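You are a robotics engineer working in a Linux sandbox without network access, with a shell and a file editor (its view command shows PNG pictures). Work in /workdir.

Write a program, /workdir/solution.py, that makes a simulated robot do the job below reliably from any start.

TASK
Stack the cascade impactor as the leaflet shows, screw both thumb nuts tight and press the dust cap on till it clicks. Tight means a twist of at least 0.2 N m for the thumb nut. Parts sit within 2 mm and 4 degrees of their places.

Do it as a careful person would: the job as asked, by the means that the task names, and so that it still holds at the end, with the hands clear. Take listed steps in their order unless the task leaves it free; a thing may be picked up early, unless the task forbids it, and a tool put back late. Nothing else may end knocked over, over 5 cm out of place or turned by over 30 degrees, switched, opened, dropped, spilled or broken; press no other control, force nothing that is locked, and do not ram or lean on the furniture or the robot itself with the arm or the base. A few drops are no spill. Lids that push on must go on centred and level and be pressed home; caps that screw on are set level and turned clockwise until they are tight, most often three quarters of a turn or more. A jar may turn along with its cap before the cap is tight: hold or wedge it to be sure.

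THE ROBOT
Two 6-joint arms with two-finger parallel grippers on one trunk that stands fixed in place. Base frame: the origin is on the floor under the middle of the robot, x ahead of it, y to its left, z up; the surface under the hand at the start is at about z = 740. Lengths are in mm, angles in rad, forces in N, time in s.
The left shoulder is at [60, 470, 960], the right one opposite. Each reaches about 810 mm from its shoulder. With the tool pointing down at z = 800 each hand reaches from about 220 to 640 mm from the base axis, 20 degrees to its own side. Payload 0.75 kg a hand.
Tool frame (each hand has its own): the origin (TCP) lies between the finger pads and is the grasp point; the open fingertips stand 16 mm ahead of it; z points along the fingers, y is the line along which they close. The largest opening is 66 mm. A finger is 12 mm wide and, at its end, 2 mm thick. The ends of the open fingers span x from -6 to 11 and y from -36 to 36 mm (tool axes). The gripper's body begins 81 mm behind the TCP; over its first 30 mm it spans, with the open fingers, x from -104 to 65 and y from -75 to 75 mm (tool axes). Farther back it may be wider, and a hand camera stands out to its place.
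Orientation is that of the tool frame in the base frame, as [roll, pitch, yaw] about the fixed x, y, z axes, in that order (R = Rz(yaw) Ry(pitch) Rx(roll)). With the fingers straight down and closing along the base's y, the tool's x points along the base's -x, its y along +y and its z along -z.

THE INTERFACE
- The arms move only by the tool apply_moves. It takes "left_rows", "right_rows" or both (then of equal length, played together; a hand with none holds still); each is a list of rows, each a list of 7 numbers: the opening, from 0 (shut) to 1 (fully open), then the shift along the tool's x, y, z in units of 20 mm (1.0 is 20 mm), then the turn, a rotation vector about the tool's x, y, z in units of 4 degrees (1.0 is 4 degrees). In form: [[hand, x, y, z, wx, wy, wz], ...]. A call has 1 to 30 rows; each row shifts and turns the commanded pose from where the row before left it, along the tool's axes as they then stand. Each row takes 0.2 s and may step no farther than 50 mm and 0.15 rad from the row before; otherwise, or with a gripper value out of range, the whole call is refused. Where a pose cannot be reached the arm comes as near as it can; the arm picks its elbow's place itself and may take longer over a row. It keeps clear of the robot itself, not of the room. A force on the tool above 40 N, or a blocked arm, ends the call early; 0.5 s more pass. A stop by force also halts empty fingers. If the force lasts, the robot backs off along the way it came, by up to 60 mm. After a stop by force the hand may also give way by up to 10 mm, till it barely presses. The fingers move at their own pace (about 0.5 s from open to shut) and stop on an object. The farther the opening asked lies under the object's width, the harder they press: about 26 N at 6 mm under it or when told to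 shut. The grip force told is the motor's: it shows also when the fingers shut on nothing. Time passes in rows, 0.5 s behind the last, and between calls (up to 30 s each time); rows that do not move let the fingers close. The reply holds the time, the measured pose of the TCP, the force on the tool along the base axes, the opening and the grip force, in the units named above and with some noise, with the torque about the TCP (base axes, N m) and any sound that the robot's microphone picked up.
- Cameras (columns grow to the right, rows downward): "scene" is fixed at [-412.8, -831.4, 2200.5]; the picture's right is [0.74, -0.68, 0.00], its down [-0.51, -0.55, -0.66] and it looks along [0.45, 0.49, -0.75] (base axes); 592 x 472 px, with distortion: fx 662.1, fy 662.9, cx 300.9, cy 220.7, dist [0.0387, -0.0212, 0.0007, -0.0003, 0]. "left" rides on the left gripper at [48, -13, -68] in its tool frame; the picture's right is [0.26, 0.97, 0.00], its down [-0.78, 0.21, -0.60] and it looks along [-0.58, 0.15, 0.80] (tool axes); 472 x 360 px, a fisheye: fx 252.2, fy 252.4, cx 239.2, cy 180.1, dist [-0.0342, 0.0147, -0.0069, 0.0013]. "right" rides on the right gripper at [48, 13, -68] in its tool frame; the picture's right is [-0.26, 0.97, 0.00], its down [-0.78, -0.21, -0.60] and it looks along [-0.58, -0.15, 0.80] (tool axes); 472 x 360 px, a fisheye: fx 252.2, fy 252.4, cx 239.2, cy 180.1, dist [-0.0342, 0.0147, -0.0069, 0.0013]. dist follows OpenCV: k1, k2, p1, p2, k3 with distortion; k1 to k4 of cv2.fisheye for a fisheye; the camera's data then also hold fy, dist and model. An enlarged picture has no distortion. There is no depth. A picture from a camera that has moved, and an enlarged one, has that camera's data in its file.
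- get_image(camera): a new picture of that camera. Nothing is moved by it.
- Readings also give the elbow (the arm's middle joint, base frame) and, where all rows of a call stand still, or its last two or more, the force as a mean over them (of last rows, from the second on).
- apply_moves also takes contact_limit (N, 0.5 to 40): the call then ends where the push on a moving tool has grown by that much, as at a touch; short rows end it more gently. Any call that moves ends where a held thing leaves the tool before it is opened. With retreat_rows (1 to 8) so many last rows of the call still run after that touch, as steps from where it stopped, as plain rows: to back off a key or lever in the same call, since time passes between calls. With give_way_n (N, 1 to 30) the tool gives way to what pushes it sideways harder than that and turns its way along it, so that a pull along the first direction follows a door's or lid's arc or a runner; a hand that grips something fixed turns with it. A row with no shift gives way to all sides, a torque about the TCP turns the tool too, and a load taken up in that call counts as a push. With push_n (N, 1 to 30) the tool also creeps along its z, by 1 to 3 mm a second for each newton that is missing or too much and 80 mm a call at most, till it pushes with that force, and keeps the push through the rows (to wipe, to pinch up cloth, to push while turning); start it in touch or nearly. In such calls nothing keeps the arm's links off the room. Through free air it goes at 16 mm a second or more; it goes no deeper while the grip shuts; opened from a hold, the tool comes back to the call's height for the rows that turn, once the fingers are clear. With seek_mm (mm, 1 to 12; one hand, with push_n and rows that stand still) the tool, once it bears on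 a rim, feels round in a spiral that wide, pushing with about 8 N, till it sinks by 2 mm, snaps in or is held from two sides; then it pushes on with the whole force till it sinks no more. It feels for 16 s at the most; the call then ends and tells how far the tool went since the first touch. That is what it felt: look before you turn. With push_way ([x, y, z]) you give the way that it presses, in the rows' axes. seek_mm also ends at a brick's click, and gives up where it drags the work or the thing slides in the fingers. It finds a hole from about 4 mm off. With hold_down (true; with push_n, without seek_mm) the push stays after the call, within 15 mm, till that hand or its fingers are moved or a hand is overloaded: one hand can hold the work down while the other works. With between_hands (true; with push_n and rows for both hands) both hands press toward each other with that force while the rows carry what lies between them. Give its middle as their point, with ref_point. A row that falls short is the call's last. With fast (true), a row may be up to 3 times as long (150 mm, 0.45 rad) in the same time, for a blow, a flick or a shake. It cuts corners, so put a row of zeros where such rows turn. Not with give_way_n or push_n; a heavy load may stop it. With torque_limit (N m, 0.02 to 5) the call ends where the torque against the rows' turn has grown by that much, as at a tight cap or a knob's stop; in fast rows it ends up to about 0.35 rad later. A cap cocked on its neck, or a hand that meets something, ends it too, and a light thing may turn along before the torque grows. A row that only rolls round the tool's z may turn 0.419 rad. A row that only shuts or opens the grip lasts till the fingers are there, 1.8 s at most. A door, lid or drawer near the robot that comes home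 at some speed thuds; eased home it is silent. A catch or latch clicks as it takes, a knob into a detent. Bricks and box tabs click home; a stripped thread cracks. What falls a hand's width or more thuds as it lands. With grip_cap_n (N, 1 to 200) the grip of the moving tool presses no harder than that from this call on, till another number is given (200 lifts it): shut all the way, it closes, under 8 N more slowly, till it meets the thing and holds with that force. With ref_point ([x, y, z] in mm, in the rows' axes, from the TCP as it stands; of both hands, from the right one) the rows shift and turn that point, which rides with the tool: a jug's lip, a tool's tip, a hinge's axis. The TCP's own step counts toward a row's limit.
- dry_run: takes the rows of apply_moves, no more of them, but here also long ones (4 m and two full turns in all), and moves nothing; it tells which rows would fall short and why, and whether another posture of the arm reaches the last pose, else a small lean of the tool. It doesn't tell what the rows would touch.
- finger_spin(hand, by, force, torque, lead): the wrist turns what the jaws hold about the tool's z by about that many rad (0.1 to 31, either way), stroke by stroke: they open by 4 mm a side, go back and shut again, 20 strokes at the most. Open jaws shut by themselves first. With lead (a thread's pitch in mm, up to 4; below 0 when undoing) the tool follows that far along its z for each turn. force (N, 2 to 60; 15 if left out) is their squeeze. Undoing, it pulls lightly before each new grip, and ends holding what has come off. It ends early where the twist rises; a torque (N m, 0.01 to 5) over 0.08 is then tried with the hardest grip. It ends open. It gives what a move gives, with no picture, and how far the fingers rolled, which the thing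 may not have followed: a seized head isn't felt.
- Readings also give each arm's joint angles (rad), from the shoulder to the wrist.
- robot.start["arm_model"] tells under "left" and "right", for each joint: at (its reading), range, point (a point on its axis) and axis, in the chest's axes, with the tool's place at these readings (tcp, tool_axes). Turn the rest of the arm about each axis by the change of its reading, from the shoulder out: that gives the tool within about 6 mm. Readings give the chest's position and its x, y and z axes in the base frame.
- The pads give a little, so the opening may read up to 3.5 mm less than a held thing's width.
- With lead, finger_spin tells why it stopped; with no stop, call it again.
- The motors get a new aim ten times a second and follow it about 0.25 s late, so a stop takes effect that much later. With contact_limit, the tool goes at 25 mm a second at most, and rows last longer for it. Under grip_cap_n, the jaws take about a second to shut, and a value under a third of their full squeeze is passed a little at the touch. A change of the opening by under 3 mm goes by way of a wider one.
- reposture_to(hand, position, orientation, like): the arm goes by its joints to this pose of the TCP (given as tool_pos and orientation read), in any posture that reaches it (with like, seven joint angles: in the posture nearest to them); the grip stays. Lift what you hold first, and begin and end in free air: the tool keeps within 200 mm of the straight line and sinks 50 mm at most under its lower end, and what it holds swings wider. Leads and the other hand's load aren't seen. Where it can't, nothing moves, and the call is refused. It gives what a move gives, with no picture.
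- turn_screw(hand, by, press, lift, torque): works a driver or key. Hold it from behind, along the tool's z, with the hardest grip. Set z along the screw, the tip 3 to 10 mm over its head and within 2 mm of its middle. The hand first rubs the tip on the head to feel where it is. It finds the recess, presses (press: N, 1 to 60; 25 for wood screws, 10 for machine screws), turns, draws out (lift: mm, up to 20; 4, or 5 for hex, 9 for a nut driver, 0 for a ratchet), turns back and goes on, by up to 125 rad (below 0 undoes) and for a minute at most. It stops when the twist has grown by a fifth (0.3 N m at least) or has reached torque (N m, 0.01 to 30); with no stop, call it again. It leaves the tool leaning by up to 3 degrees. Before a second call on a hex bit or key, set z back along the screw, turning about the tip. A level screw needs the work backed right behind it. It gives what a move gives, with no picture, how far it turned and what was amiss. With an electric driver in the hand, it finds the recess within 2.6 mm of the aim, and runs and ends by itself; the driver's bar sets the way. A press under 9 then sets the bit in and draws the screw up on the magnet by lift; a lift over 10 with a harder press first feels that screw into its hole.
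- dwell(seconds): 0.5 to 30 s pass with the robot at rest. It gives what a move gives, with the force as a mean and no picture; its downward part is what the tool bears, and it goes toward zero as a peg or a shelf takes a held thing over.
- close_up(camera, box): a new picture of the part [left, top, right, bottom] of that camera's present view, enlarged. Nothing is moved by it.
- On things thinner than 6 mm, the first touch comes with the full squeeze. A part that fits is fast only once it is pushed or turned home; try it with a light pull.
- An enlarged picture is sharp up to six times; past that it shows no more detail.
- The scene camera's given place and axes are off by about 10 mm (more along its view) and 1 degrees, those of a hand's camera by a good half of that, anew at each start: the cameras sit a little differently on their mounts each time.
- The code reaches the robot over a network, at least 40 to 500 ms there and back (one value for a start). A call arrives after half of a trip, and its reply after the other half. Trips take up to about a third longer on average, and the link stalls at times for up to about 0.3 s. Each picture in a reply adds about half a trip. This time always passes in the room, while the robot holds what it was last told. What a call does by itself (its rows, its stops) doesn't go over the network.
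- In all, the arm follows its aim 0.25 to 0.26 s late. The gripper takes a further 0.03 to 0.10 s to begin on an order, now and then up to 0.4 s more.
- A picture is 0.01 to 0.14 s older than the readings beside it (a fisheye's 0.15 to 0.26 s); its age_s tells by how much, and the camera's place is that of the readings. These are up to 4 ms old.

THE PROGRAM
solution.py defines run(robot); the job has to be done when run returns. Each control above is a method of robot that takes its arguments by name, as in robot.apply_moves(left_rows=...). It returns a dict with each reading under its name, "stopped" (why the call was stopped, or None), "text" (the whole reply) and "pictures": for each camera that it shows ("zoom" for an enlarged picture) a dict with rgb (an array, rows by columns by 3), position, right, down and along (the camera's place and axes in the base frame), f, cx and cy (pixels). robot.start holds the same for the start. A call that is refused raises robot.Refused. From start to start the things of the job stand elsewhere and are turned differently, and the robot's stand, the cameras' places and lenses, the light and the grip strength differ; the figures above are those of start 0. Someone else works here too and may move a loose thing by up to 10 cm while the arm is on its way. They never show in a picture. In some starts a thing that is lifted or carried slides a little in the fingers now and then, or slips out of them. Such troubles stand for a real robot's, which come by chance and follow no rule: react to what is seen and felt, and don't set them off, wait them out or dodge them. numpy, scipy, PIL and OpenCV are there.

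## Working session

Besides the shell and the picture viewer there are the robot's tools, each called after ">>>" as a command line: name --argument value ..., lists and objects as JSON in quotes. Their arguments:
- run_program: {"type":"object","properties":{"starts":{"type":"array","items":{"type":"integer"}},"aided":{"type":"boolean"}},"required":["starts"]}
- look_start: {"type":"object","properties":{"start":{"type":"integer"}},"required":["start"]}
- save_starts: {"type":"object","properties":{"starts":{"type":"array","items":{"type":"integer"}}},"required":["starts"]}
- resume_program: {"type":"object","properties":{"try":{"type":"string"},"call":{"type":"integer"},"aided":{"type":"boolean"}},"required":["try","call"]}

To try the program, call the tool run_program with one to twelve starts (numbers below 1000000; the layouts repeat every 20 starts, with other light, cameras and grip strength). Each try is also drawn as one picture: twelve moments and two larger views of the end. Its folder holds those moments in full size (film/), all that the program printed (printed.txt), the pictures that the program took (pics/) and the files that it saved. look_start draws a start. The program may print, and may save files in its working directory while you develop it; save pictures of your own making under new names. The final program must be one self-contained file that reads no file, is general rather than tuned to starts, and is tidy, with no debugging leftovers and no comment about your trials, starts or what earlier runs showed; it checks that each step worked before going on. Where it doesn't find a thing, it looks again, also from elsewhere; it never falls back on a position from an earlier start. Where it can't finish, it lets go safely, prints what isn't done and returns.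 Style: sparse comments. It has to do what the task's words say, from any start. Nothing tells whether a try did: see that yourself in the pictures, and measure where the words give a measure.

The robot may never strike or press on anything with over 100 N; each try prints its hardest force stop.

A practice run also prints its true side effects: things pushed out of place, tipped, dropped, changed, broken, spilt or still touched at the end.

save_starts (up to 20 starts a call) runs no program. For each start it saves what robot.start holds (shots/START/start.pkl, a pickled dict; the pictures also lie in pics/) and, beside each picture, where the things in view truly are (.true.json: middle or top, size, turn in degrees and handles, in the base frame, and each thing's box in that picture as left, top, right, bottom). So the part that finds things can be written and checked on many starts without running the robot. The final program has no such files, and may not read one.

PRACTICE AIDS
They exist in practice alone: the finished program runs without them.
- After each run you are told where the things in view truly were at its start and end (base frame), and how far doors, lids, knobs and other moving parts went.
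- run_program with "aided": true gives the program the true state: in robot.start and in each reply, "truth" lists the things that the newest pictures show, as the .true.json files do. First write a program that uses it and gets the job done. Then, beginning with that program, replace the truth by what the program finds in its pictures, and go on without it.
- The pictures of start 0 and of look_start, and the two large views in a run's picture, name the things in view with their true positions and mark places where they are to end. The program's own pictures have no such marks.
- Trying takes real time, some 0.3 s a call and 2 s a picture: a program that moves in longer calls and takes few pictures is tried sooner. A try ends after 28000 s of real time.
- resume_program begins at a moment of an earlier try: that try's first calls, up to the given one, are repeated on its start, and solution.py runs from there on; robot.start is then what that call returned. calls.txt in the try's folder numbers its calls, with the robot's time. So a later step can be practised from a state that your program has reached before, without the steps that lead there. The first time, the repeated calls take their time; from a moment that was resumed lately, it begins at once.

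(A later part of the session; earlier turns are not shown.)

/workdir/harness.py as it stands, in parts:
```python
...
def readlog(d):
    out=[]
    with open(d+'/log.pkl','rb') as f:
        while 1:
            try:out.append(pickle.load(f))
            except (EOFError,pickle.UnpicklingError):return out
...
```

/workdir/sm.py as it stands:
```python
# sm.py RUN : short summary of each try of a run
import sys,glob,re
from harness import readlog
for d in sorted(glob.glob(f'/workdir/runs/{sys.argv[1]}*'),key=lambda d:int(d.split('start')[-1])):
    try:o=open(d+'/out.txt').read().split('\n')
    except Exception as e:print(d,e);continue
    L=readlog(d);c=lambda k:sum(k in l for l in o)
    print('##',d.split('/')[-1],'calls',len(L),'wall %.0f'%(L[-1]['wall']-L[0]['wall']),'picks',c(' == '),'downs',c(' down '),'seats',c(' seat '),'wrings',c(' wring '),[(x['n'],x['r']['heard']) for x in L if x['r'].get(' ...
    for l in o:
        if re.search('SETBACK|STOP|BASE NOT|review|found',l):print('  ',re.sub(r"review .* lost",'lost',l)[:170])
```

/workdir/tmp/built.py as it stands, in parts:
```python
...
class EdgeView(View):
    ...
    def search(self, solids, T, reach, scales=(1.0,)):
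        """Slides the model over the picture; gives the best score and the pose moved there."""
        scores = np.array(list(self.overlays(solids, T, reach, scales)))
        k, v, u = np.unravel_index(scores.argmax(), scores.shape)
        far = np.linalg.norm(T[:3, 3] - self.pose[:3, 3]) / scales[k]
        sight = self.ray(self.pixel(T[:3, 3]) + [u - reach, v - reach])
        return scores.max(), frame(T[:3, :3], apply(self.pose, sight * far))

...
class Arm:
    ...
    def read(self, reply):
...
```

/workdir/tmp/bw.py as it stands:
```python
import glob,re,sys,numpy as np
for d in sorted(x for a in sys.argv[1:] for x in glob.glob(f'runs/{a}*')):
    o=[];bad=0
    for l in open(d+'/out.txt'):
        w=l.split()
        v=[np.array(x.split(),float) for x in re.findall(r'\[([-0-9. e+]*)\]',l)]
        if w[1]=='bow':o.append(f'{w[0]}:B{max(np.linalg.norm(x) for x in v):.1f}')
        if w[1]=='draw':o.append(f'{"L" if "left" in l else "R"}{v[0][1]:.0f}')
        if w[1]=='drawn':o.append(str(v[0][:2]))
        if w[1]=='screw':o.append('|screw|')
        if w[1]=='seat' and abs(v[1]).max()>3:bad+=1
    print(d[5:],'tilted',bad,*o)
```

>>> run_program --starts '[40,41,42,44,45,46,47,50,53,55,58,59]' --aided true

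```text
start 40: the program ran to its end; ended at 2188 s after 1072 calls; force stops 0; side effects: none; picture: runs/027_start40/film.png
truly, at the start (base frame, mm): impactor base middle [441.0, 63.0, 834.0], turned -88.0 degrees; filter holder middle [566.0, -339.0, 748.0], turned -139.0 degrees; collection plate middle [363.0, -236.0, 748.0], turned 32.0 degrees; jet stage middle [497.0, 300.0, 749.0], turned -19.0 degrees; collection plate middle [438.0, 184.0, 748.0], turned -95.0 degrees; jet stage middle [296.0, -61.0, 749.0], turned -5.0 degrees; collection plate middle [270.0, 242.0, 748.0], turned -176.0 degrees; jet stage middle [340.0, 203.0, 749.0], turned -87.0 degrees; collection plate middle [302.0, 73.0, 748.0], turned 170.0 degrees; jet stage middle [376.0, -347.0, 749.0], turned 7.0 degrees; inlet cone middle [402.0, 333.0, 767.0], turned -3.0 degrees; yoke bar middle [410.0, -120.0, 744.0], turned -37.0 degrees; thumb nut middle [489.0, -417.0, 747.0], turned 107.0 degrees; thumb nut middle [264.0, -233.0, 747.0], turned 154.0 degrees; dust cap middle [454.0, -216.0, 748.0], turned 80.0 degrees; leaflet middle [575.0, -32.0, 888.0], turned -89.0 degrees
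truly, at the end (base frame, mm): impactor base middle [437.0, 62.0, 834.0], turned -91.0 degrees; filter holder middle [437.0, 62.0, 783.0], turned -139.0 degrees; collection plate middle [437.0, 62.0, 794.0], turned 103.0 degrees; jet stage middle [436.0, 62.0, 806.0], turned -51.0 degrees; collection plate middle [436.0, 61.0, 819.0], turned -101.0 degrees; jet stage middle [436.0, 61.0, 831.0], turned 62.0 degrees; collection plate middle [436.0, 62.0, 844.0], turned 79.0 degrees; jet stage middle [436.0, 62.0, 856.0], turned -141.0 degrees; collection plate middle [436.0, 62.0, 869.0], turned 103.0 degrees; jet stage middle [436.0, 62.0, 881.0], turned 100.0 degrees; inlet cone middle [436.0, 62.0, 913.0], turned -32.0 degrees; yoke bar middle [436.0, 63.0, 913.0], turned -92.0 degrees; thumb nut middle [438.0, 110.0, 925.0], turned 144.0 degrees; thumb nut middle [435.0, 14.0, 925.0], turned 59.0 degrees; dust cap middle [436.0, 62.0, 938.0], turned 141.0 degrees
Setback: left arm: stopped in row 11 (left hand): the held thing left the tool; the commanded pose is now the measured one
Setback: right arm: stopped in row 10 (right hand): the held thing left the tool; the commanded pose is now the measured one
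The impactor is stacked, both nuts are tight and the cap is on.

start 41: the program ran to its end; ended at 2357 s after 951 calls; force stops 0; side effects: none; picture: runs/027_start41/film.png
truly, at the start (base frame, mm): impactor base middle [396.0, -98.0, 834.0], turned -11.0 degrees; filter holder middle [250.0, -470.0, 748.0], turned 11.0 degrees; collection plate middle [432.0, -286.0, 748.0], turned 88.0 degrees; jet stage middle [480.0, 32.0, 749.0], turned 177.0 degrees; collection plate middle [264.0, 7.0, 748.0], turned 65.0 degrees; jet stage middle [413.0, -213.0, 749.0], turned 15.0 degrees; collection plate middle [267.0, 216.0, 748.0], turned 90.0 degrees; jet stage middle [443.0, 203.0, 749.0], turned -60.0 degrees; collection plate middle [400.0, 29.0, 748.0], turned 110.0 degrees; jet stage middle [538.0, -387.0, 749.0], turned -119.0 degrees; inlet cone middle [405.0, 124.0, 767.0], turned -95.0 degrees; yoke bar middle [259.0, -122.0, 744.0], turned 94.0 degrees; thumb nut middle [307.0, -221.0, 747.0], turned -169.0 degrees; thumb nut middle [299.0, -318.0, 747.0], turned -39.0 degrees; dust cap middle [467.0, -345.0, 748.0], turned -145.0 degrees; leaflet middle [583.0, -80.0, 888.0], turned -90.0 degrees
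truly, at the end (base frame, mm): impactor base middle [399.0, -100.0, 834.0], turned -12.0 degrees; filter holder middle [399.0, -100.0, 783.0], turned -27.0 degrees; collection plate middle [400.0, -99.0, 844.0], turned 123.0 degrees; jet stage middle [400.0, -99.0, 806.0], turned -140.0 degrees; collection plate middle [399.0, -100.0, 794.0], turned 95.0 degrees; jet stage middle [400.0, -99.0, 831.0], turned 11.0 degrees; collection plate middle [400.0, -99.0, 819.0], turned 141.0 degrees; jet stage middle [400.0, -98.0, 856.0], turned -78.0 degrees; collection plate middle [399.0, -99.0, 869.0], turned 90.0 degrees; jet stage middle [400.0, -99.0, 881.0], turned -90.0 degrees; inlet cone middle [400.0, -99.0, 913.0], turned -99.0 degrees; yoke bar middle [399.0, -100.0, 913.0], turned -12.0 degrees; thumb nut middle [352.0, -90.0, 925.0], turned 168.0 degrees; thumb nut middle [446.0, -110.0, 925.0], turned -68.0 degrees; dust cap middle [400.0, -99.0, 938.0], turned -114.0 degrees
Setback: the collection plate is not where it was
The impactor is stacked, both nuts are tight and the cap is on.

start 42: the program ran to its end; ended at 1850 s after 903 calls; force stops 0; side effects: none; picture: runs/027_start42/film.png
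truly, at the start (base frame, mm): impactor base middle [378.0, 24.0, 834.0], turned -153.0 degrees; filter holder middle [209.0, -167.0, 748.0], turned -61.0 degrees; collection plate middle [233.0, -289.0, 748.0], turned -90.0 degrees; jet stage middle [360.0, 392.0, 749.0], turned -71.0 degrees; collection plate middle [366.0, 300.0, 748.0], turned -166.0 degrees; jet stage middle [376.0, -346.0, 749.0], turned -100.0 degrees; collection plate middle [343.0, 196.0, 748.0], turned -93.0 degrees; jet stage middle [276.0, 325.0, 749.0], turned 89.0 degrees; collection plate middle [235.0, 184.0, 748.0], turned 152.0 degrees; jet stage middle [333.0, -159.0, 749.0], turned 44.0 degrees; inlet cone middle [491.0, 274.0, 767.0], turned 176.0 degrees; yoke bar middle [234.0, 67.0, 744.0], turned 62.0 degrees; thumb nut middle [378.0, -238.0, 747.0], turned -138.0 degrees; thumb nut middle [444.0, -242.0, 747.0], turned -144.0 degrees; dust cap middle [277.0, -87.0, 748.0], turned -70.0 degrees; leaflet middle [533.0, 20.0, 888.0], turned -90.0 degrees
truly, at the end (base frame, mm): impactor base middle [376.0, 29.0, 834.0], turned -154.0 degrees; filter holder middle [377.0, 29.0, 783.0], turned 174.0 degrees; collection plate middle [376.0, 30.0, 868.0], turned -138.0 degrees; jet stage middle [376.0, 28.0, 806.0], turned -61.0 degrees; collection plate middle [376.0, 29.0, 819.0], turned -131.0 degrees; jet stage middle [376.0, 29.0, 831.0], turned 47.0 degrees; collection plate middle [376.0, 28.0, 794.0], turned -72.0 degrees; jet stage middle [376.0, 30.0, 856.0], turned 135.0 degrees; collection plate middle [376.0, 30.0, 843.0], turned -139.0 degrees; jet stage middle [376.0, 30.0, 881.0], turned 46.0 degrees; inlet cone middle [376.0, 30.0, 913.0], turned 178.0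 degrees; yoke bar middle [377.0, 30.0, 913.0], turned 27.0 degrees; thumb nut middle [334.0, 8.0, 925.0], turned -152.0 degrees; thumb nut middle [419.0, 51.0, 925.0], turned 172.0 degrees; dust cap middle [376.0, 30.0, 938.0], turned -51.0 degrees
The impactor is stacked, both nuts are tight and the cap is on.

start 44: the program ran to its end; ended at 2015 s after 1013 calls; force stops 0; side effects: none; picture: runs/027_start44/film.png
truly, at the start (base frame, mm): impactor base middle [507.0, -69.0, 834.0], turned -89.0 degrees; filter holder middle [563.0, -396.0, 748.0], turned 64.0 degrees; collection plate middle [400.0, -458.0, 748.0], turned 67.0 degrees; jet stage middle [448.0, 158.0, 749.0], turned 168.0 degrees; collection plate middle [550.0, 165.0, 748.0], turned 79.0 degrees; jet stage middle [397.0, -143.0, 749.0], turned 53.0 degrees; collection plate middle [622.0, 214.0, 748.0], turned 3.0 degrees; jet stage middle [448.0, 278.0, 749.0], turned 117.0 degrees; collection plate middle [523.0, 90.0, 748.0], turned 89.0 degrees; jet stage middle [573.0, -190.0, 749.0], turned -92.0 degrees; inlet cone middle [441.0, 76.0, 767.0], turned 80.0 degrees; yoke bar middle [362.0, 15.0, 744.0], turned 69.0 degrees; thumb nut middle [525.0, -275.0, 747.0], turned 60.0 degrees; thumb nut middle [513.0, -197.0, 747.0], turned 28.0 degrees; dust cap middle [426.0, -325.0, 748.0], turned 31.0 degrees; leaflet middle [683.0, -80.0, 888.0], turned -90.0 degrees
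truly, at the end (base frame, mm): impactor base middle [499.0, -65.0, 834.0], turned -83.0 degrees; filter holder middle [499.0, -66.0, 783.0], turned 110.0 degrees; collection plate middle [499.0, -66.0, 794.0], turned 148.0 degrees; jet stage middle [500.0, -66.0, 806.0], turned 136.0 degrees; collection plate middle [499.0, -66.0, 819.0], turned 17.0 degrees; jet stage middle [499.0, -66.0, 831.0], turned 90.0 degrees; collection plate middle [499.0, -65.0, 843.0], turned -18.0 degrees; jet stage middle [499.0, -65.0, 856.0], turned 49.0 degrees; collection plate middle [498.0, -65.0, 868.0], turned 12.0 degrees; jet stage middle [498.0, -65.0, 881.0], turned -100.0 degrees; inlet cone middle [498.0, -66.0, 913.0], turned 70.0 degrees; yoke bar middle [498.0, -65.0, 913.0], turned 96.0 degrees; thumb nut middle [493.0, -18.0, 925.0], turned 85.0 degrees; thumb nut middle [504.0, -113.0, 925.0], turned -40.0 degrees; dust cap middle [498.0, -66.0, 938.0], turned 104.0 degrees
Setback: the thumb nut is not where it was
The impactor is stacked, both nuts are tight and the cap is on.

start 45: the program ran to its end; ended at 2404 s after 1087 calls; force stops 0; side effects: none; picture: runs/027_start45/film.png
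truly, at the start (base frame, mm): impactor base middle [497.0, -1.0, 834.0], turned -99.0 degrees; filter holder middle [517.0, -155.0, 748.0], turned -103.0 degrees; collection plate middle [332.0, -165.0, 748.0], turned 16.0 degrees; jet stage middle [539.0, 382.0, 749.0], turned 95.0 degrees; collection plate middle [510.0, 275.0, 748.0], turned 115.0 degrees; jet stage middle [403.0, -269.0, 749.0], turned -24.0 degrees; collection plate middle [385.0, -85.0, 748.0], turned -16.0 degrees; jet stage middle [432.0, 378.0, 749.0], turned -173.0 degrees; collection plate middle [342.0, 235.0, 748.0], turned 49.0 degrees; jet stage middle [317.0, -303.0, 749.0], turned 48.0 degrees; inlet cone middle [529.0, 167.0, 767.0], turned 77.0 degrees; yoke bar middle [359.0, 73.0, 744.0], turned 27.0 degrees; thumb nut middle [406.0, -354.0, 747.0], turned 160.0 degrees; thumb nut middle [422.0, -164.0, 747.0], turned -12.0 degrees; dust cap middle [476.0, -322.0, 748.0], turned 96.0 degrees; leaflet middle [640.0, 0.0, 888.0], turned -90.0 degrees
truly, at the end (base frame, mm): impactor base middle [503.0, -3.0, 834.0], turned -105.0 degrees; filter holder middle [503.0, -4.0, 783.0], turned -108.0 degrees; collection plate middle [503.0, -3.0, 844.0], turned 70.0 degrees; jet stage middle [502.0, -4.0, 806.0], turned 43.0 degrees; collection plate middle [502.0, -4.0, 819.0], turned 67.0 degrees; jet stage middle [503.0, -4.0, 831.0], turned 34.0 degrees; collection plate middle [502.0, -4.0, 794.0], turned 17.0 degrees; jet stage middle [502.0, -3.0, 856.0], turned 96.0 degrees; collection plate middle [502.0, -4.0, 869.0], turned -31.0 degrees; jet stage middle [503.0, -4.0, 881.0], turned 114.0 degrees; inlet cone middle [503.0, -5.0, 913.0], turned 49.0 degrees; yoke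 bar middle [503.0, -4.0, 913.0], turned 74.0 degrees; thumb nut middle [516.0, 43.0, 925.0], turned 163.0 degrees; thumb nut middle [490.0, -50.0, 925.0], turned -147.0 degrees; dust cap middle [503.0, -5.0, 938.0], turned 161.0 degrees
Setback: the yoke bar is not where it was
The impactor is stacked, both nuts are tight and the cap is on.

start 46: the program ran to its end; ended at 2640 s after 1208 calls; force stops 0; side effects: none; picture: runs/027_start46/film.png
truly, at the start (base frame, mm): impactor base middle [506.0, 61.0, 834.0], turned 169.0 degrees; filter holder middle [459.0, -369.0, 748.0], turned 17.0 degrees; collection plate middle [495.0, -170.0, 748.0], turned 101.0 degrees; jet stage middle [680.0, 280.0, 749.0], turned 151.0 degrees; collection plate middle [568.0, 311.0, 748.0], turned 113.0 degrees; jet stage middle [363.0, -210.0, 749.0], turned 31.0 degrees; collection plate middle [381.0, 124.0, 748.0], turned -76.0 degrees; jet stage middle [502.0, 224.0, 749.0], turned -63.0 degrees; collection plate middle [378.0, 230.0, 748.0], turned 175.0 degrees; jet stage middle [360.0, -380.0, 749.0], turned 11.0 degrees; inlet cone middle [424.0, 310.0, 767.0], turned -102.0 degrees; yoke bar middle [391.0, 15.0, 744.0], turned -88.0 degrees; thumb nut middle [489.0, -280.0, 747.0], turned -106.0 degrees; thumb nut middle [587.0, -351.0, 747.0], turned -54.0 degrees; dust cap middle [578.0, -119.0, 748.0], turned 103.0 degrees; leaflet middle [683.0, -13.0, 888.0], turned -91.0 degrees
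truly, at the end (base frame, mm): impactor base middle [508.0, 69.0, 834.0], turned 176.0 degrees; filter holder middle [508.0, 68.0, 783.0], turned -10.0 degrees; collection plate middle [507.0, 68.0, 844.0], turned 116.0 degrees; jet stage middle [507.0, 68.0, 806.0], turned 122.0 degrees; collection plate middle [508.0, 68.0, 794.0], turned 108.0 degrees; jet stage middle [508.0, 68.0, 831.0], turned -20.0 degrees; collection plate middle [508.0, 68.0, 819.0], turned -42.0 degrees; jet stage middle [507.0, 68.0, 856.0], turned -75.0 degrees; collection plate middle [507.0, 68.0, 869.0], turned -168.0 degrees; jet stage middle [507.0, 69.0, 881.0], turned -34.0 degrees; inlet cone middle [508.0, 69.0, 913.0], turned -65.0 degrees; yoke bar middle [508.0, 68.0, 913.0], turned -4.0 degrees; thumb nut middle [556.0, 65.0, 925.0], turned -81.0 degrees; thumb nut middle [460.0, 72.0, 925.0], turned -3.0 degrees; dust cap middle [508.0, 69.0, 938.0], turned 145.0 degrees
Setback: the yellow stage is not where it was
Setback: left arm: stopped in row 10 (left hand): the held thing left the tool; the commanded pose is now the measured one
Setback: left arm: stopped in row 10 (left hand): the held thing left the tool; the commanded pose is now the measured one
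The impactor is stacked, both nuts are tight and the cap is on.

start 47: the program ran to its end; ended at 1738 s after 872 calls; force stops 0; side effects: none; picture: runs/027_start47/film.png
truly, at the start (base frame, mm): impactor base middle [422.0, 72.0, 834.0], turned -9.0 degrees; filter holder middle [405.0, -168.0, 748.0], turned -96.0 degrees; collection plate middle [449.0, -53.0, 748.0], turned -163.0 degrees; jet stage middle [426.0, 292.0, 749.0], turned 49.0 degrees; collection plate middle [455.0, 396.0, 748.0], turned -30.0 degrees; jet stage middle [412.0, -285.0, 749.0], turned 165.0 degrees; collection plate middle [353.0, 419.0, 748.0], turned -87.0 degrees; jet stage middle [420.0, 209.0, 749.0], turned -173.0 degrees; collection plate middle [345.0, 213.0, 748.0], turned 170.0 degrees; jet stage middle [509.0, -257.0, 749.0], turned 41.0 degrees; inlet cone middle [282.0, 296.0, 767.0], turned -127.0 degrees; yoke bar middle [252.0, 95.0, 744.0], turned -93.0 degrees; thumb nut middle [341.0, -184.0, 747.0], turned -125.0 degrees; thumb nut middle [274.0, -227.0, 747.0], turned -143.0 degrees; dust cap middle [372.0, -76.0, 748.0], turned 70.0 degrees; leaflet middle [574.0, 94.0, 888.0], turned -90.0 degrees
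truly, at the end (base frame, mm): impactor base middle [425.0, 76.0, 834.0], turned -11.0 degrees; filter holder middle [426.0, 76.0, 783.0], turned -148.0 degrees; collection plate middle [425.0, 75.0, 844.0], turned -166.0 degrees; jet stage middle [425.0, 75.0, 806.0], turned 46.0 degrees; collection plate middle [425.0, 75.0, 794.0], turned -41.0 degrees; jet stage middle [425.0, 75.0, 831.0], turned 122.0 degrees; collection plate middle [425.0, 75.0, 819.0], turned -83.0 degrees; jet stage middle [425.0, 75.0, 856.0], turned 176.0 degrees; collection plate middle [424.0, 75.0, 869.0], turned -169.0 degrees; jet stage middle [425.0, 75.0, 881.0], turned 53.0 degrees; inlet cone middle [425.0, 76.0, 913.0], turned -100.0 degrees; yoke bar middle [425.0, 76.0, 913.0], turned 168.0 degrees; thumb nut middle [378.0, 85.0, 925.0], turned -88.0 degrees; thumb nut middle [472.0, 66.0, 925.0], turned 95.0 degrees; dust cap middle [425.0, 75.0, 939.0], turned 93.0 degrees; leaflet middle [574.0, 94.0, 888.0], turned -90.0 degrees
The impactor is stacked, both nuts are tight and the cap is on.

start 50: the program ran to its end; ended at 2063 s after 947 calls; force stops 0; side effects: none; picture: runs/027_start50/film.png
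truly, at the start (base frame, mm): impactor base middle [460.0, -80.0, 834.0], turned -90.0 degrees; filter holder middle [320.0, -382.0, 748.0], turned 110.0 degrees; collection plate middle [504.0, -200.0, 748.0], turned 161.0 degrees; jet stage middle [614.0, 262.0, 749.0], turned -31.0 degrees; collection plate middle [441.0, 154.0, 748.0], turned -95.0 degrees; jet stage middle [332.0, -223.0, 749.0], turned -9.0 degrees; collection plate middle [504.0, 64.0, 748.0], turned -144.0 degrees; jet stage middle [312.0, 193.0, 749.0], turned 169.0 degrees; jet stage middle [493.0, -349.0, 749.0], turned -115.0 degrees; inlet cone middle [569.0, 144.0, 767.0], turned 89.0 degrees; yoke bar middle [326.0, -2.0, 744.0], turned 133.0 degrees; thumb nut middle [359.0, -302.0, 747.0], turned 76.0 degrees; thumb nut middle [343.0, -125.0, 747.0], turned 70.0 degrees; dust cap middle [429.0, -409.0, 748.0], turned 132.0 degrees; leaflet middle [624.0, -134.0, 888.0], turned -92.0 degrees
truly, at the end (base frame, mm): impactor base middle [459.0, -79.0, 834.0], turned -89.0 degrees; filter holder middle [459.0, -79.0, 783.0], turned -167.0 degrees; collection plate middle [458.0, -79.0, 869.0], turned 151.0 degrees; jet stage middle [459.0, -78.0, 806.0], turned -56.0 degrees; collection plate middle [459.0, -79.0, 794.0], turned -150.0 degrees; jet stage middle [459.0, -79.0, 831.0], turned 56.0 degrees; collection plate middle [459.0, -79.0, 819.0], turned -147.0 degrees; jet stage middle [459.0, -79.0, 856.0], turned 91.0 degrees; collection plate middle [459.0, -79.0, 844.0], turned -174.0 degrees; jet stage middle [458.0, -79.0, 881.0], turned -79.0 degrees; inlet cone middle [458.0, -80.0, 913.0], turned 65.0 degrees; yoke bar middle [458.0, -79.0, 913.0], turned 91.0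 degrees; thumb nut middle [459.0, -127.0, 925.0], turned 30.0 degrees; thumb nut middle [458.0, -31.0, 925.0], turned -163.0 degrees; dust cap middle [458.0, -80.0, 938.0], turned -120.0 degrees; head stand middle [285.0, 670.0, 788.0], turned 0.0 degrees
Setback: right arm: stopped in row 10 (right hand): the held thing left the tool; the commanded pose is now the measured one
The impactor is stacked, both nuts are tight and the cap is on.

start 53: the program ran to its end; ended at 3178 s after 1095 calls; force stops 0; side effects: none; picture: runs/027_start53/film.png
truly, at the start (base frame, mm): impactor base middle [410.0, 20.0, 834.0], turned -90.0 degrees; filter holder middle [447.0, -222.0, 748.0], turned 15.0 degrees; collection plate middle [335.0, -272.0, 748.0], turned 35.0 degrees; jet stage middle [529.0, 314.0, 749.0], turned -139.0 degrees; collection plate middle [418.0, 238.0, 748.0], turned -135.0 degrees; jet stage middle [285.0, -121.0, 749.0], turned 81.0 degrees; collection plate middle [391.0, 157.0, 748.0], turned 6.0 degrees; jet stage middle [282.0, 240.0, 749.0], turned 23.0 degrees; collection plate middle [369.0, 333.0, 748.0], turned -74.0 degrees; jet stage middle [440.0, -105.0, 749.0], turned 164.0 degrees; inlet cone middle [462.0, 154.0, 767.0], turned -99.0 degrees; yoke bar middle [292.0, 11.0, 744.0], turned -59.0 degrees; thumb nut middle [488.0, -11.0, 747.0], turned -38.0 degrees; thumb nut middle [380.0, -134.0, 747.0], turned 88.0 degrees; dust cap middle [313.0, -346.0, 748.0], turned -77.0 degrees; leaflet middle [583.0, 20.0, 888.0], turned -90.0 degrees
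truly, at the end (base frame, mm): impactor base middle [410.0, 20.0, 834.0], turned -90.0 degrees; filter holder middle [410.0, 20.0, 783.0], turned 36.0 degrees; collection plate middle [410.0, 20.0, 843.0], turned 107.0 degrees; jet stage middle [411.0, 19.0, 806.0], turned -169.0 degrees; collection plate middle [411.0, 20.0, 819.0], turned -172.0 degrees; jet stage middle [411.0, 20.0, 831.0], turned 166.0 degrees; collection plate middle [411.0, 19.0, 794.0], turned -22.0 degrees; jet stage middle [410.0, 20.0, 856.0], turned -67.0 degrees; collection plate middle [409.0, 20.0, 868.0], turned -126.0 degrees; jet stage middle [409.0, 20.0, 881.0], turned -167.0 degrees; inlet cone middle [408.0, 20.0, 913.0], turned -99.0 degrees; yoke bar middle [493.0, 58.0, 753.0], turned -77.0 degrees; thumb nut middle [501.0, -36.0, 747.0], turned -49.0 degrees; thumb nut middle [380.0, -134.0, 747.0], turned 88.0 degrees; dust cap middle [313.0, -346.0, 748.0], turned -77.0 degrees; impinger head middle [322.0, 770.0, 803.0], turned -90.0 degrees
Setback: the red stage is not where it was
Setback: left arm: stopped in row 6 (left hand): the held thing left the tool; the commanded pose is now the measured one
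Setback: the yoke bar is not in sight
Setback: the yoke bar is not in sight
Setback: the yoke bar is not in sight
Setback: the yoke bar is not in sight
Setback: the yoke bar is not in sight
Setback: the yoke bar is not in sight
Not done: yoke bar, thumb nut, thumb nut, dust cap.

start 55: the program ran to its end; ended at 1681 s after 853 calls; force stops 0; side effects: none; picture: runs/027_start55/film.png
truly, at the start (base frame, mm): impactor base middle [454.0, -31.0, 834.0], turned -74.0 degrees; filter holder middle [418.0, -176.0, 748.0], turned 36.0 degrees; collection plate middle [618.0, -303.0, 748.0], turned -169.0 degrees; jet stage middle [517.0, 243.0, 749.0], turned 86.0 degrees; collection plate middle [493.0, 379.0, 748.0], turned -14.0 degrees; jet stage middle [311.0, -66.0, 749.0], turned 65.0 degrees; collection plate middle [396.0, 388.0, 748.0], turned 87.0 degrees; jet stage middle [413.0, 259.0, 749.0], turned 30.0 degrees; collection plate middle [328.0, 195.0, 748.0], turned -127.0 degrees; jet stage middle [480.0, -282.0, 749.0], turned 52.0 degrees; inlet cone middle [582.0, 349.0, 767.0], turned -93.0 degrees; yoke bar middle [337.0, 51.0, 744.0], turned 92.0 degrees; thumb nut middle [625.0, -212.0, 747.0], turned -30.0 degrees; thumb nut middle [406.0, -263.0, 747.0], turned -140.0 degrees; dust cap middle [431.0, 102.0, 748.0], turned -99.0 degrees; leaflet middle [634.0, 51.0, 888.0], turned -90.0 degrees
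truly, at the end (base frame, mm): impactor base middle [454.0, -30.0, 834.0], turned -74.0 degrees; filter holder middle [454.0, -30.0, 783.0], turned 69.0 degrees; collection plate middle [454.0, -31.0, 794.0], turned -123.0 degrees; jet stage middle [454.0, -31.0, 806.0], turned 49.0 degrees; collection plate middle [454.0, -31.0, 819.0], turned -81.0 degrees; jet stage middle [454.0, -30.0, 831.0], turned 107.0 degrees; collection plate middle [454.0, -30.0, 844.0], turned 48.0 degrees; jet stage middle [454.0, -31.0, 856.0], turned -19.0 degrees; collection plate middle [454.0, -30.0, 869.0], turned 179.0 degrees; jet stage middle [454.0, -30.0, 881.0], turned 95.0 degrees; inlet cone middle [454.0, -29.0, 913.0], turned -108.0 degrees; yoke bar middle [454.0, -30.0, 913.0], turned 105.0 degrees; thumb nut middle [467.0, -76.0, 925.0], turned -34.0 degrees; thumb nut middle [441.0, 16.0, 925.0], turned -99.0 degrees; dust cap middle [454.0, -29.0, 938.0], turned -140.0 degrees; head stand middle [285.0, 770.0, 788.0], turned 0.0 degrees
The impactor is stacked, both nuts are tight and the cap is on.

start 58: the program ran to its end; ended at 2188 s after 1074 calls; force stops 0; side effects: none; picture: runs/027_start58/film.png
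truly, at the start (base frame, mm): impactor base middle [517.0, 1.0, 834.0], turned -88.0 degrees; filter holder middle [451.0, -358.0, 748.0], turned 164.0 degrees; collection plate middle [529.0, -340.0, 748.0], turned -18.0 degrees; jet stage middle [538.0, 128.0, 749.0], turned -36.0 degrees; collection plate middle [540.0, 393.0, 748.0], turned -98.0 degrees; jet stage middle [473.0, -122.0, 749.0], turned -44.0 degrees; collection plate middle [371.0, 168.0, 748.0], turned 81.0 degrees; jet stage middle [358.0, 309.0, 749.0], turned 90.0 degrees; collection plate middle [452.0, 215.0, 748.0], turned 15.0 degrees; jet stage middle [563.0, -191.0, 749.0], turned 58.0 degrees; inlet cone middle [579.0, 309.0, 767.0], turned -175.0 degrees; yoke bar middle [394.0, 48.0, 744.0], turned -111.0 degrees; thumb nut middle [361.0, -152.0, 747.0], turned 155.0 degrees; thumb nut middle [340.0, -285.0, 747.0], turned 158.0 degrees; dust cap middle [454.0, -198.0, 748.0], turned -89.0 degrees; leaflet middle [683.0, 20.0, 888.0], turned -90.0 degrees
truly, at the end (base frame, mm): impactor base middle [520.0, 2.0, 834.0], turned -91.0 degrees; filter holder middle [521.0, 2.0, 783.0], turned -134.0 degrees; collection plate middle [521.0, 1.0, 844.0], turned 13.0 degrees; jet stage middle [521.0, 1.0, 806.0], turned -38.0 degrees; collection plate middle [521.0, 1.0, 869.0], turned -140.0 degrees; jet stage middle [522.0, 1.0, 831.0], turned -53.0 degrees; collection plate middle [521.0, 1.0, 794.0], turned 24.0 degrees; jet stage middle [521.0, 1.0, 856.0], turned 26.0 degrees; collection plate middle [522.0, 1.0, 819.0], turned -21.0 degrees; jet stage middle [521.0, 1.0, 881.0], turned 80.0 degrees; inlet cone middle [521.0, 0.0, 913.0], turned 139.0 degrees; yoke bar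 middle [521.0, 1.0, 913.0], turned -92.0 degrees; thumb nut middle [522.0, 50.0, 925.0], turned 152.0 degrees; thumb nut middle [519.0, -46.0, 925.0], turned -167.0 degrees; dust cap middle [520.0, 0.0, 939.0], turned -41.0 degrees
Setback: the green stage is not where it was
The impactor is stacked, both nuts are tight and the cap is on.

start 59: the program ran to its end; ended at 2171 s after 981 calls; force stops 0; side effects: none; picture: runs/027_start59/film.png
truly, at the start (base frame, mm): impactor base middle [434.0, -11.0, 834.0], turned -86.0 degrees; filter holder middle [503.0, -318.0, 748.0], turned -158.0 degrees; collection plate middle [351.0, -288.0, 748.0], turned -140.0 degrees; jet stage middle [631.0, 298.0, 749.0], turned 56.0 degrees; collection plate middle [385.0, 299.0, 748.0], turned 31.0 degrees; jet stage middle [495.0, -161.0, 749.0], turned 157.0 degrees; collection plate middle [536.0, 311.0, 748.0], turned 71.0 degrees; jet stage middle [480.0, 117.0, 749.0], turned 169.0 degrees; collection plate middle [404.0, 207.0, 748.0], turned -52.0 degrees; jet stage middle [375.0, -145.0, 749.0], turned 96.0 degrees; inlet cone middle [499.0, 223.0, 767.0], turned -144.0 degrees; yoke bar middle [319.0, 18.0, 744.0], turned -95.0 degrees; thumb nut middle [303.0, -120.0, 747.0], turned 81.0 degrees; thumb nut middle [291.0, -198.0, 747.0], turned 24.0 degrees; dust cap middle [513.0, 28.0, 748.0], turned 3.0 degrees; leaflet middle [633.0, 20.0, 888.0], turned -90.0 degrees
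truly, at the end (base frame, mm): impactor base middle [448.0, -26.0, 834.0], turned -86.0 degrees; filter holder middle [448.0, -26.0, 783.0], turned -103.0 degrees; collection plate middle [448.0, -26.0, 819.0], turned -64.0 degrees; jet stage middle [448.0, -26.0, 806.0], turned -50.0 degrees; collection plate middle [448.0, -25.0, 844.0], turned -21.0 degrees; jet stage middle [448.0, -25.0, 831.0], turned 162.0 degrees; collection plate middle [448.0, -25.0, 869.0], turned 63.0 degrees; jet stage middle [448.0, -25.0, 856.0], turned -173.0 degrees; collection plate middle [448.0, -26.0, 794.0], turned -83.0 degrees; jet stage middle [448.0, -26.0, 881.0], turned 129.0 degrees; inlet cone middle [447.0, -26.0, 913.0], turned -175.0 degrees; yoke bar middle [447.0, -26.0, 913.0], turned -86.0 degrees; thumb nut middle [444.0, 22.0, 925.0], turned 84.0 degrees; thumb nut middle [451.0, -74.0, 925.0], turned -83.0 degrees; dust cap middle [447.0, -26.0, 938.0], turned 10.0 degrees
Setback: the collection plate is not where it was
The impactor is stacked, both nuts are tight and the cap is on.
```

```bash
cd /workdir && export OMP_NUM_THREADS=1 && python sm.py 027 | cut -c1-200 | grep -v found | head -70; python tmp/bw.py 027 | cut -c1-250; grep -E "examine|SETB" runs/027_start53/out.txt | cut -c1-220 | head -12
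```

```text
## 027_start40 calls 1073 wall 2901 picks 18 downs 18 seats 15 wrings 4 [(1059, 'snap')]
   108 SETBACK left arm: stopped in row 11 (left hand): the held thing left the tool; the commanded pose is now the measured one
   140 lost ['blue stage', 'base']
   346 SETBACK right arm: stopped in row 10 (right hand): the held thing left the tool; the commanded pose is now the measured one
   378 lost ['red stage', 'base']
## 027_start41 calls 952 wall 3053 picks 18 downs 15 seats 14 wrings 4 [(875, 'snap')]
   184 SETBACK the collection plate is not where it was
   216 lost ['base', 'collection plate']
## 027_start42 calls 904 wall 2658 picks 17 downs 15 seats 14 wrings 4 [(888, 'snap')]
   370 BASE NOT SEEN
## 027_start44 calls 1014 wall 2911 picks 19 downs 15 seats 14 wrings 4 [(999, 'snap')]
   697 SETBACK the thumb nut is not where it was
   729 lost ['base', 'thumb nut']
## 027_start45 calls 1088 wall 3365 picks 16 downs 16 seats 14 wrings 4 [(1071, 'snap')]
   292 SETBACK the yoke bar is not where it was
   325 lost ['yoke bar', 'base']
## 027_start46 calls 1209 wall 3579 picks 19 downs 16 seats 14 wrings 4 [(1193, 'snap')]
   171 SETBACK the yellow stage is not where it was
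   203 lost ['yellow stage', 'base']
   282 SETBACK left arm: stopped in row 10 (left hand): the held thing left the tool; the commanded pose is now the measured one
   314 lost ['base', 'inlet cone']
   398 SETBACK left arm: stopped in row 10 (left hand): the held thing left the tool; the commanded pose is now the measured one
   431 lost ['yoke bar', 'base']
## 027_start47 calls 873 wall 2396 picks 15 downs 15 seats 14 wrings 4 [(805, 'snap')]
## 027_start50 calls 948 wall 2739 picks 17 downs 15 seats 14 wrings 4 [(932, 'snap')]
   318 SETBACK right arm: stopped in row 10 (right hand): the held thing left the tool; the commanded pose is now the measured one
   350 lost ['base', 'thumb nut']
## 027_start53 calls 1096 wall 3387 picks 13 downs 10 seats 10 wrings 0 []
   247 SETBACK the red stage is not where it was
   280 lost ['red stage', 'base']
   344 SETBACK left arm: stopped in row 6 (left hand): the held thing left the tool; the commanded pose is now the measured one
   376 lost ['yoke bar', 'base', 'thumb nut']
   467 SETBACK the yoke bar is not in sight
   499 lost ['yoke bar', 'base']
   589 SETBACK the yoke bar is not in sight
   621 lost ['yoke bar', 'base']
   713 SETBACK the yoke bar is not in sight
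   745 lost ['yoke bar', 'base']
   839 SETBACK the yoke bar is not in sight
   871 lost ['yoke bar', 'base']
   966 SETBACK the yoke bar is not in sight
   998 lost ['yoke bar', 'base']
   1094 SETBACK the yoke bar is not in sight
## 027_start55 calls 854 wall 2306 picks 15 downs 15 seats 14 wrings 4 [(838, 'snap')]
## 027_start58 calls 1075 wall 3087 picks 15 downs 18 seats 15 wrings 4 [(1028, 'snap')]
   153 SETBACK the green stage is not where it was
   186 lost ['green stage', 'base']
## 027_start59 calls 982 wall 3037 picks 16 downs 15 seats 14 wrings 4 [(930, 'snap')]
   126 SETBACK the collection plate is not where it was
   159 lost ['base', 'collection plate']
027_start40 tilted 1 |screw| 655:B1.3 R66 [1.  0.9] 681:B1.6 R75 [ 0.7 -0.2] 708:B1.3 R75 [0.6 0.4] |screw| |screw| 933:B0.8 |screw| 1071:B1.1
027_start41 tilted 0 |screw| 518:B0.9 |screw| |screw| 723:B1.7 L75 [ 0.8 -0.5] 746:B1.9 L75 [1.3 0.5] 771:B1.7 L75 [0.8 0.3] |screw| 889:B1.9 L75 [0.9 0.8] 912:B1.5 L75 [ 0.3 -0.4] 937:B1.5 L75 [0.5 0.2]
027_start42 tilted 0 |screw| 518:B2.3 R75 [-1.3  1.5] 542:B1.1 |screw| |screw| 738:B1.4 L75 [ 1.7 -0.5] 764:B1.3 L75 [0.2 0.2] 788:B1.1 |screw| 902:B0.9
027_start44 tilted 0 |screw| 587:B1.1 |screw| |screw| 889:B1.0 |screw| 1012:B1.0
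027_start45 tilted 0 |screw| 624:B1.6 R75 [ 1.6 -1.3] 651:B1.5 R75 [0.6 0.5] 677:B0.5 |screw| |screw| 930:B0.9 |screw| 1086:B0.8
027_start46 tilted 0 |screw| 653:B0.5 |screw| |screw| 954:B2.0 L75 [-0.9 -3.5] 979:B1.3 L75 [-1.1 -1.5] 1006:B1.0 |screw| 1207:B1.1
027_start47 tilted 0 |screw| 450:B0.6 |screw| |screw| 653:B1.0 |screw| 821:B1.8 L75 [-1.5 -2. ] 845:B1.4 L75 [-0.5 -1.7] 871:B0.9
027_start50 tilted 0 |screw| 595:B1.6 L75 [1.6 1. ] 619:B1.1 |screw| |screw| 839:B1.1 |screw| 946:B0.8
027_start53 tilted 0
027_start55 tilted 0 |screw| 496:B0.8 |screw| |screw| 725:B0.9 |screw| 852:B0.7
027_start58 tilted 1 |screw| 567:B1.3 R75 [ 1.3 -0.8] 593:B0.8 |screw| |screw| 901:B0.6 |screw| 1045:B1.5 R75 [ 2.3 -0.5] 1073:B1.2
027_start59 tilted 0 |screw| 548:B1.8 L75 [-0.1  0.3] 574:B1.3 L75 [ 0.8 -0.7] 600:B1.3 L75 [1.  0.5] |screw| |screw| 820:B0.8 |screw| 953:B1.9 L75 [1.  1.5] 980:B0.9
247 SETBACK the red stage is not where it was
344 SETBACK left arm: stopped in row 6 (left hand): the held thing left the tool; the commanded pose is now the measured one
389 examine yoke bar [513.7  57.6 752.3] [(10, 3, 0.38), (6, 62, 0.34), (20, -81, 0.34), (9, -79, 0.33), (4, -165, 0.33), (4, -177, 0.33), (18, -88, 0.33), (1, -180, 0.33), (13, 97, 0.33), (15, -67, 0.33), (19, -70, 0.32
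402 examine yoke bar [498.  119.5 771.5] [(21, -83, 0.28), (21, -93, 0.28), (3, -154, 0.28), (3, -155, 0.28), (5, -146, 0.27), (10, 55, 0.27), (14, -57, 0.26), (11, -68, 0.25), (5, -9, 0.25), (17, -57, 0.25), (10, -96, 0
415 examine yoke bar [506.1   4.9 772.1] [(9, -21, 0.35), (16, 34, 0.34), (15, -57, 0.34), (15, 28, 0.33), (2, 76, 0.33), (19, -54, 0.32), (6, 123, 0.32), (12, -18, 0.32), (21, -34, 0.31), (7, 7, 0.3), (17, -41, 0.29), (
428 examine yoke bar [423.9  32.3 903.9] [(9, 69, 0.21), (21, 66, 0.21), (21, 96, 0.19), (15, -1, 0.18), (10, 40, 0.18), (23, -104, 0.17), (4, 58, 0.17), (19, -19, 0.14), (17, 71, 0.14), (20, -13, 0.14), (8, 27, 0.14), (
441 examine yoke bar [519.1  56.  754.7] [(9, -160, 0.33), (10, -158, 0.33), (11, -85, 0.33), (2, -15, 0.33), (14, 173, 0.33), (5, -39, 0.33), (18, -49, 0.32), (4, -101, 0.32), (17, -94, 0.31), (3, 21, 0.31), (22, -50, 0
454 examine yoke bar [502.8 105.7 766.5] [(20, -74, 0.29), (22, -91, 0.29), (4, -149, 0.29), (19, 0, 0.27), (17, -19, 0.27), (14, -38, 0.25), (3, 118, 0.25), (3, 174, 0.25), (8, -106, 0.25), (13, -112, 0.25), (8, 34, 0.2
467 examine yoke bar [505.9   4.5 771.9] [(9, -21, 0.35), (19, -56, 0.33), (11, -41, 0.33), (15, 39, 0.33), (1, -98, 0.32), (16, -65, 0.31), (21, -35, 0.31), (8, 116, 0.31), (18, -19, 0.3), (9, 1, 0.3), (9, 47, 0.3), (11
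467 SETBACK the yoke bar is not in sight
511 examine yoke bar [510.6  67.2 761.2] [(9, 10, 0.41), (11, 9, 0.4), (10, 8, 0.4), (10, 4, 0.4), (13, 20, 0.36), (14, -37, 0.34), (14, -21, 0.33), (13, -59, 0.33), (12, -42, 0.33), (17, -41, 0.33), (14, -51, 0.33), (1,
523 examine yoke bar [514.2  51.6 754.7] [(17, -57, 0.35), (14, -166, 0.33), (5, -101, 0.32), (14, -57, 0.32), (21, -74, 0.32), (18, -70, 0.32), (20, -71, 0.31), (26, -69, 0.31), (13, -124, 0.31), (2, -142, 0.3), (15, -9
```

View /workdir/runs/027_start53/film.png

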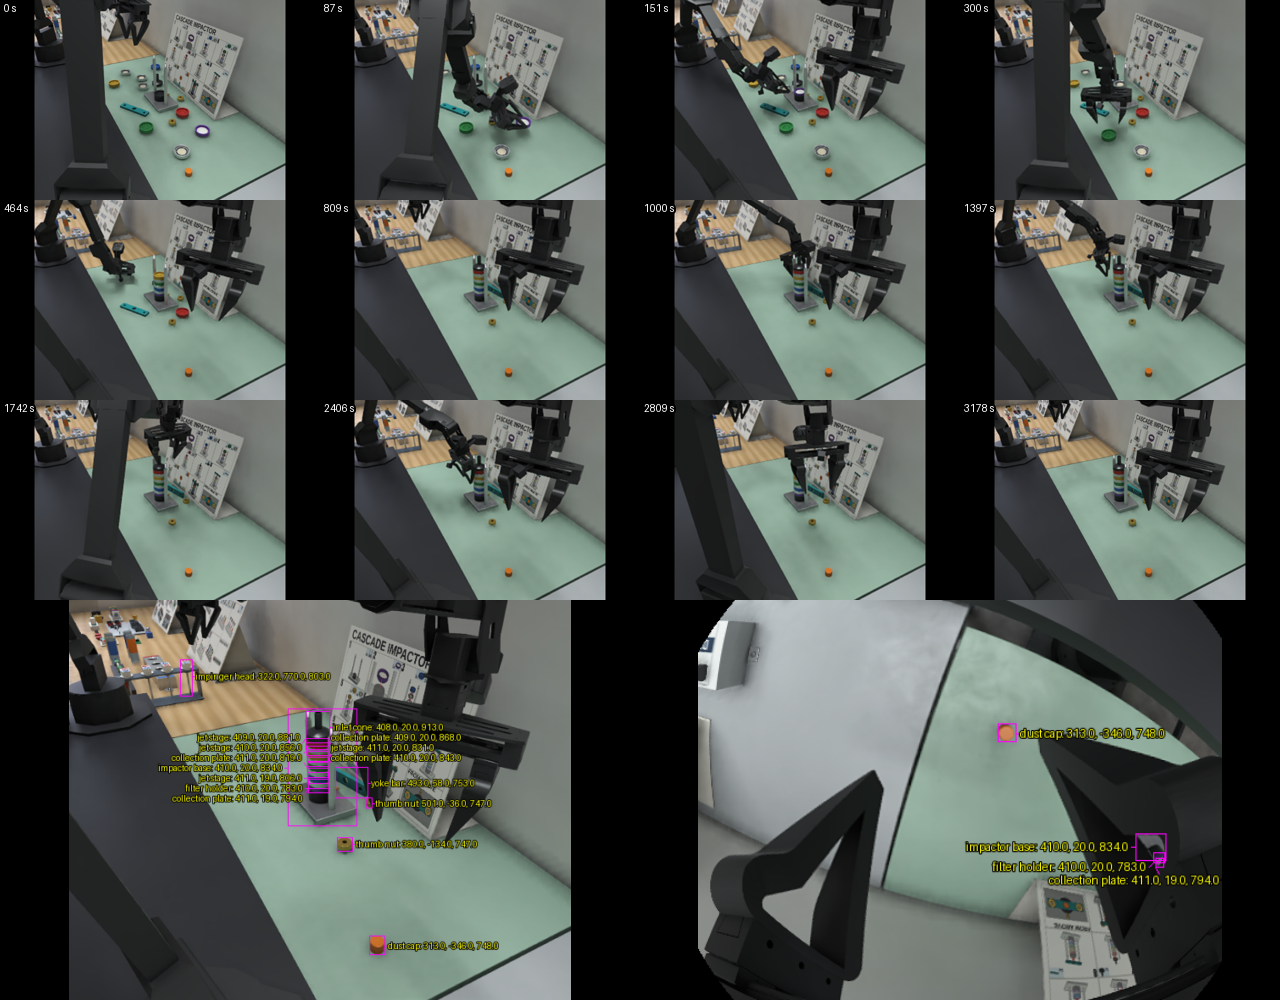

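```bash
cd /workdir && export OMP_NUM_THREADS=1 && sed -n '/^3[34][0-9] /p' runs/027_start53/out.txt | cut -c1-200 | head -20; cat > tmp/dd.py <<'E'
import sys,glob,re,numpy as np;sys.path[:0]=['/workdir']
from harness import *
for d in sorted(x for a in sys.argv[1:] for x in glob.glob(f'runs/{a}*')):
    try:O=open(d+'/out.txt').read().split('\n')
    except:continue
    ns=[int(l.split()[0]) for l in O if 'left the tool' in l]
    if not ns:continue
    L=readlog(d)
    for n in ns:
        p=[l for l in O if ' == ' in l and int(l.split()[0])<n][-1];name=' '.join(p.split()[2:4]);side=p.split()[4]
        near=lambda k,P:min([t for t in L[k]['r'].get('truth',[]) if t['name'].split()[-1]==name.split()[-1]],key=lambda t:np.linalg.norm(np.array(t['centre'])[:2]-P[:2]),default=None)
        P=np.array(L[n]['r'][side+'_tool_pos']);t=min([t for t in (near(k,P) for k in range(n+3,min(n+34,len(L)))) if t],key=lambda t:np.linalg.norm(np.array(t['centre'])[:2]-P[:2]))
        print(d[5:],n,name,'calls after plan',n-int(p.split()[0]),'tool',P.round(),'->',t['centre'],t['tilt'])
E
python tmp/dd.py 021 024 025 027
```

```text
331 look left [] 3 [ 0.4 -0.5 -0.5 -1.9  0.2 -0.9]
335 at grip [ 0.9  1.3 -0.6  2.  -0.1  3.3]
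338 load [0.82, 0.82, 0.56] [-0.2 -0.  -0.6  0.7 -0.1 -0.2] 25.6
338 look left [] 2 [ 0.1  0.1 -0.1  0.1  0.7  0.2]
341 load [0.13, 0.21, 0.24] [ -2.   -4.9   4.3   0.9 -13.4   1.3] 25.3
341 look left [] 2 [-0.7  0.5  0.6  1.  -2.4 -0.2]
343 load [0.06, 0.24, 0.23] [-3.7 -4.4 -3.3  0.9 -8.6  1.6] 25.3
343 look left [] 2 [-0.1 -0.1  0.   0.   0.3  0.4]
343 sight 0.76 208 [-0.8  0.2 -0.2 -0.  -0.  -0. ]
343 sight 0.62 189 [-0.9  0.2 -0.3 -0.  -0.  -0. ]
343 sight 0.74 107 [ 0.3  0.1 -0.  -0.   0.   0.8]
343 sight 0.27 37 [ 0.3  0.1 -0.  -0.   0.   0.8]
344 SETBACK left arm: stopped in row 6 (left hand): the held thing left the tool; the commanded pose is now the measured one
021_start0 115 collection plate calls after plan 7 tool [432. 198. 793.] -> [438.0, 178.0, 748.0] 0
024_start11 362 thumb nut calls after plan 10 tool [ 427. -244.  796.] -> [469.0, -245.0, 747.0] 180
025_start11 227 yellow stage calls after plan 10 tool [531. 235. 861.] -> [568.0, 316.0, 749.0] 0
025_start14 74 filter holder calls after plan 10 tool [ 525. -405.  807.] -> [543.0, -445.0, 748.0] 0
025_start14 397 yoke bar calls after plan 10 tool [296. -79. 795.] -> [298.0, -79.0, 744.0] 0
025_start16 114 blue stage calls after plan 12 tool [391. 177. 808.] -> [473.0, 214.0, 754.0] 16
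025_start16 163 blue stage calls after plan 13 tool [473. 209. 797.] -> [471.0, 212.0, 754.0] 16
025_start37 89 blue stage calls after plan 9 tool [613. 243. 802.] -> [623.0, 257.0, 749.0] 0
027_start40 108 blue stage calls after plan 11 tool [420. 260. 808.] -> [475.0, 250.0, 749.0] 0
027_start40 346 red stage calls after plan 9 tool [ 376. -334.  799.] -> [369.0, -352.0, 749.0] 0
027_start46 282 inlet cone calls after plan 7 tool [421. 311. 797.] -> [423.0, 310.0, 767.0] 0
027_start46 398 yoke bar calls after plan 10 tool [316.  25. 794.] -> [314.0, 22.0, 744.0] 0
027_start50 318 thumb nut calls after plan 7 tool [ 342. -128.  796.] -> [384.0, -125.0, 747.0] 180
027_start53 344 yoke bar calls after plan 17 tool [420.  23. 968.] -> [493.0, 58.0, 753.0] 90
```

```bash
cd /workdir && export OMP_NUM_THREADS=1 && python show.py 027_start53 338 341 343; python - <<'E'
import sys;sys.path[:0]=['/workdir']
from harness import *
L=readlog('runs/027_start53')
for x in L[336:348]:
    r=x['r'];print(x['n'],x['name'],r.get('time_s'),r.get('left_tool_pos'),r.get('left_finger_gap'),r.get('left_finger_force'),r.get('heard'),[(t['centre'],t['tilt']) for t in r.get('truth',[]) if 'yoke' in t['name']])
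E
grep -h " load " runs/02[57]*/out.txt | python -c "
import sys,re
m=[max(eval(re.search(r'\[.*?\]',l)[0])) for l in sys.stdin]
import numpy as np;print(len(m),sorted(m)[:40])"
```

```text
336 apply_moves 709.8 [294.8, 16.3, 757.6] 25.6 19.4 None [([293.0, 12.0, 745.0], 0)]
337 apply_moves 712.4 [294.2, 17.4, 789.9] 25.6 19.9 None [([293.0, 13.0, 777.0], 0)]
338 get_image None None None None None [([293.0, 13.0, 777.0], 0)]
339 apply_moves 720.4 [425.1, 24.4, 1037.1] 25.4 19.1 None [([424.0, 21.0, 1020.0], 3)]
340 apply_moves 723.6 [477.9, 46.6, 1024.3] 25.3 18.7 None [([477.0, 47.0, 1003.0], 41)]
341 get_image None None None None None [([477.0, 47.0, 1003.0], 41)]
342 apply_moves 728.0 [435.9, 23.6, 969.0] 25.3 19.1 None [([435.0, 23.0, 947.0], 41)]
343 get_image None None None None None [([435.0, 24.0, 948.0], 41)]
344 apply_moves 730.5 [420.2, 23.3, 967.8] 15.8 0.1 None [([493.0, 58.0, 753.0], 90)]
345 apply_moves 731.5 [420.5, 23.4, 968.0] 15.8 0.2 None [([493.0, 58.0, 753.0], 90)]
346 apply_moves 735.4 [422.4, 22.2, 1024.2] 15.8 0.1 None [([493.0, 58.0, 753.0], 90)]
347 apply_moves 736.5 [422.3, 22.2, 1024.1] 15.8 0.1 None [([493.0, 58.0, 753.0], 90)]
2124 [0.24, 0.24, 0.34, 0.36, 0.41, 0.43, 0.44, 0.44, 0.44, 0.46, 0.46, 0.47, 0.47, 0.47, 0.47, 0.47, 0.47, 0.47, 0.48, 0.48, 0.48, 0.49, 0.49, 0.49, 0.49, 0.49, 0.49, 0.49, 0.49, 0.49, 0.49, 0.49, 0.5, 0.5, 0.5, 0.5, 0.5, 0.51, 0.51, 0.51]
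```

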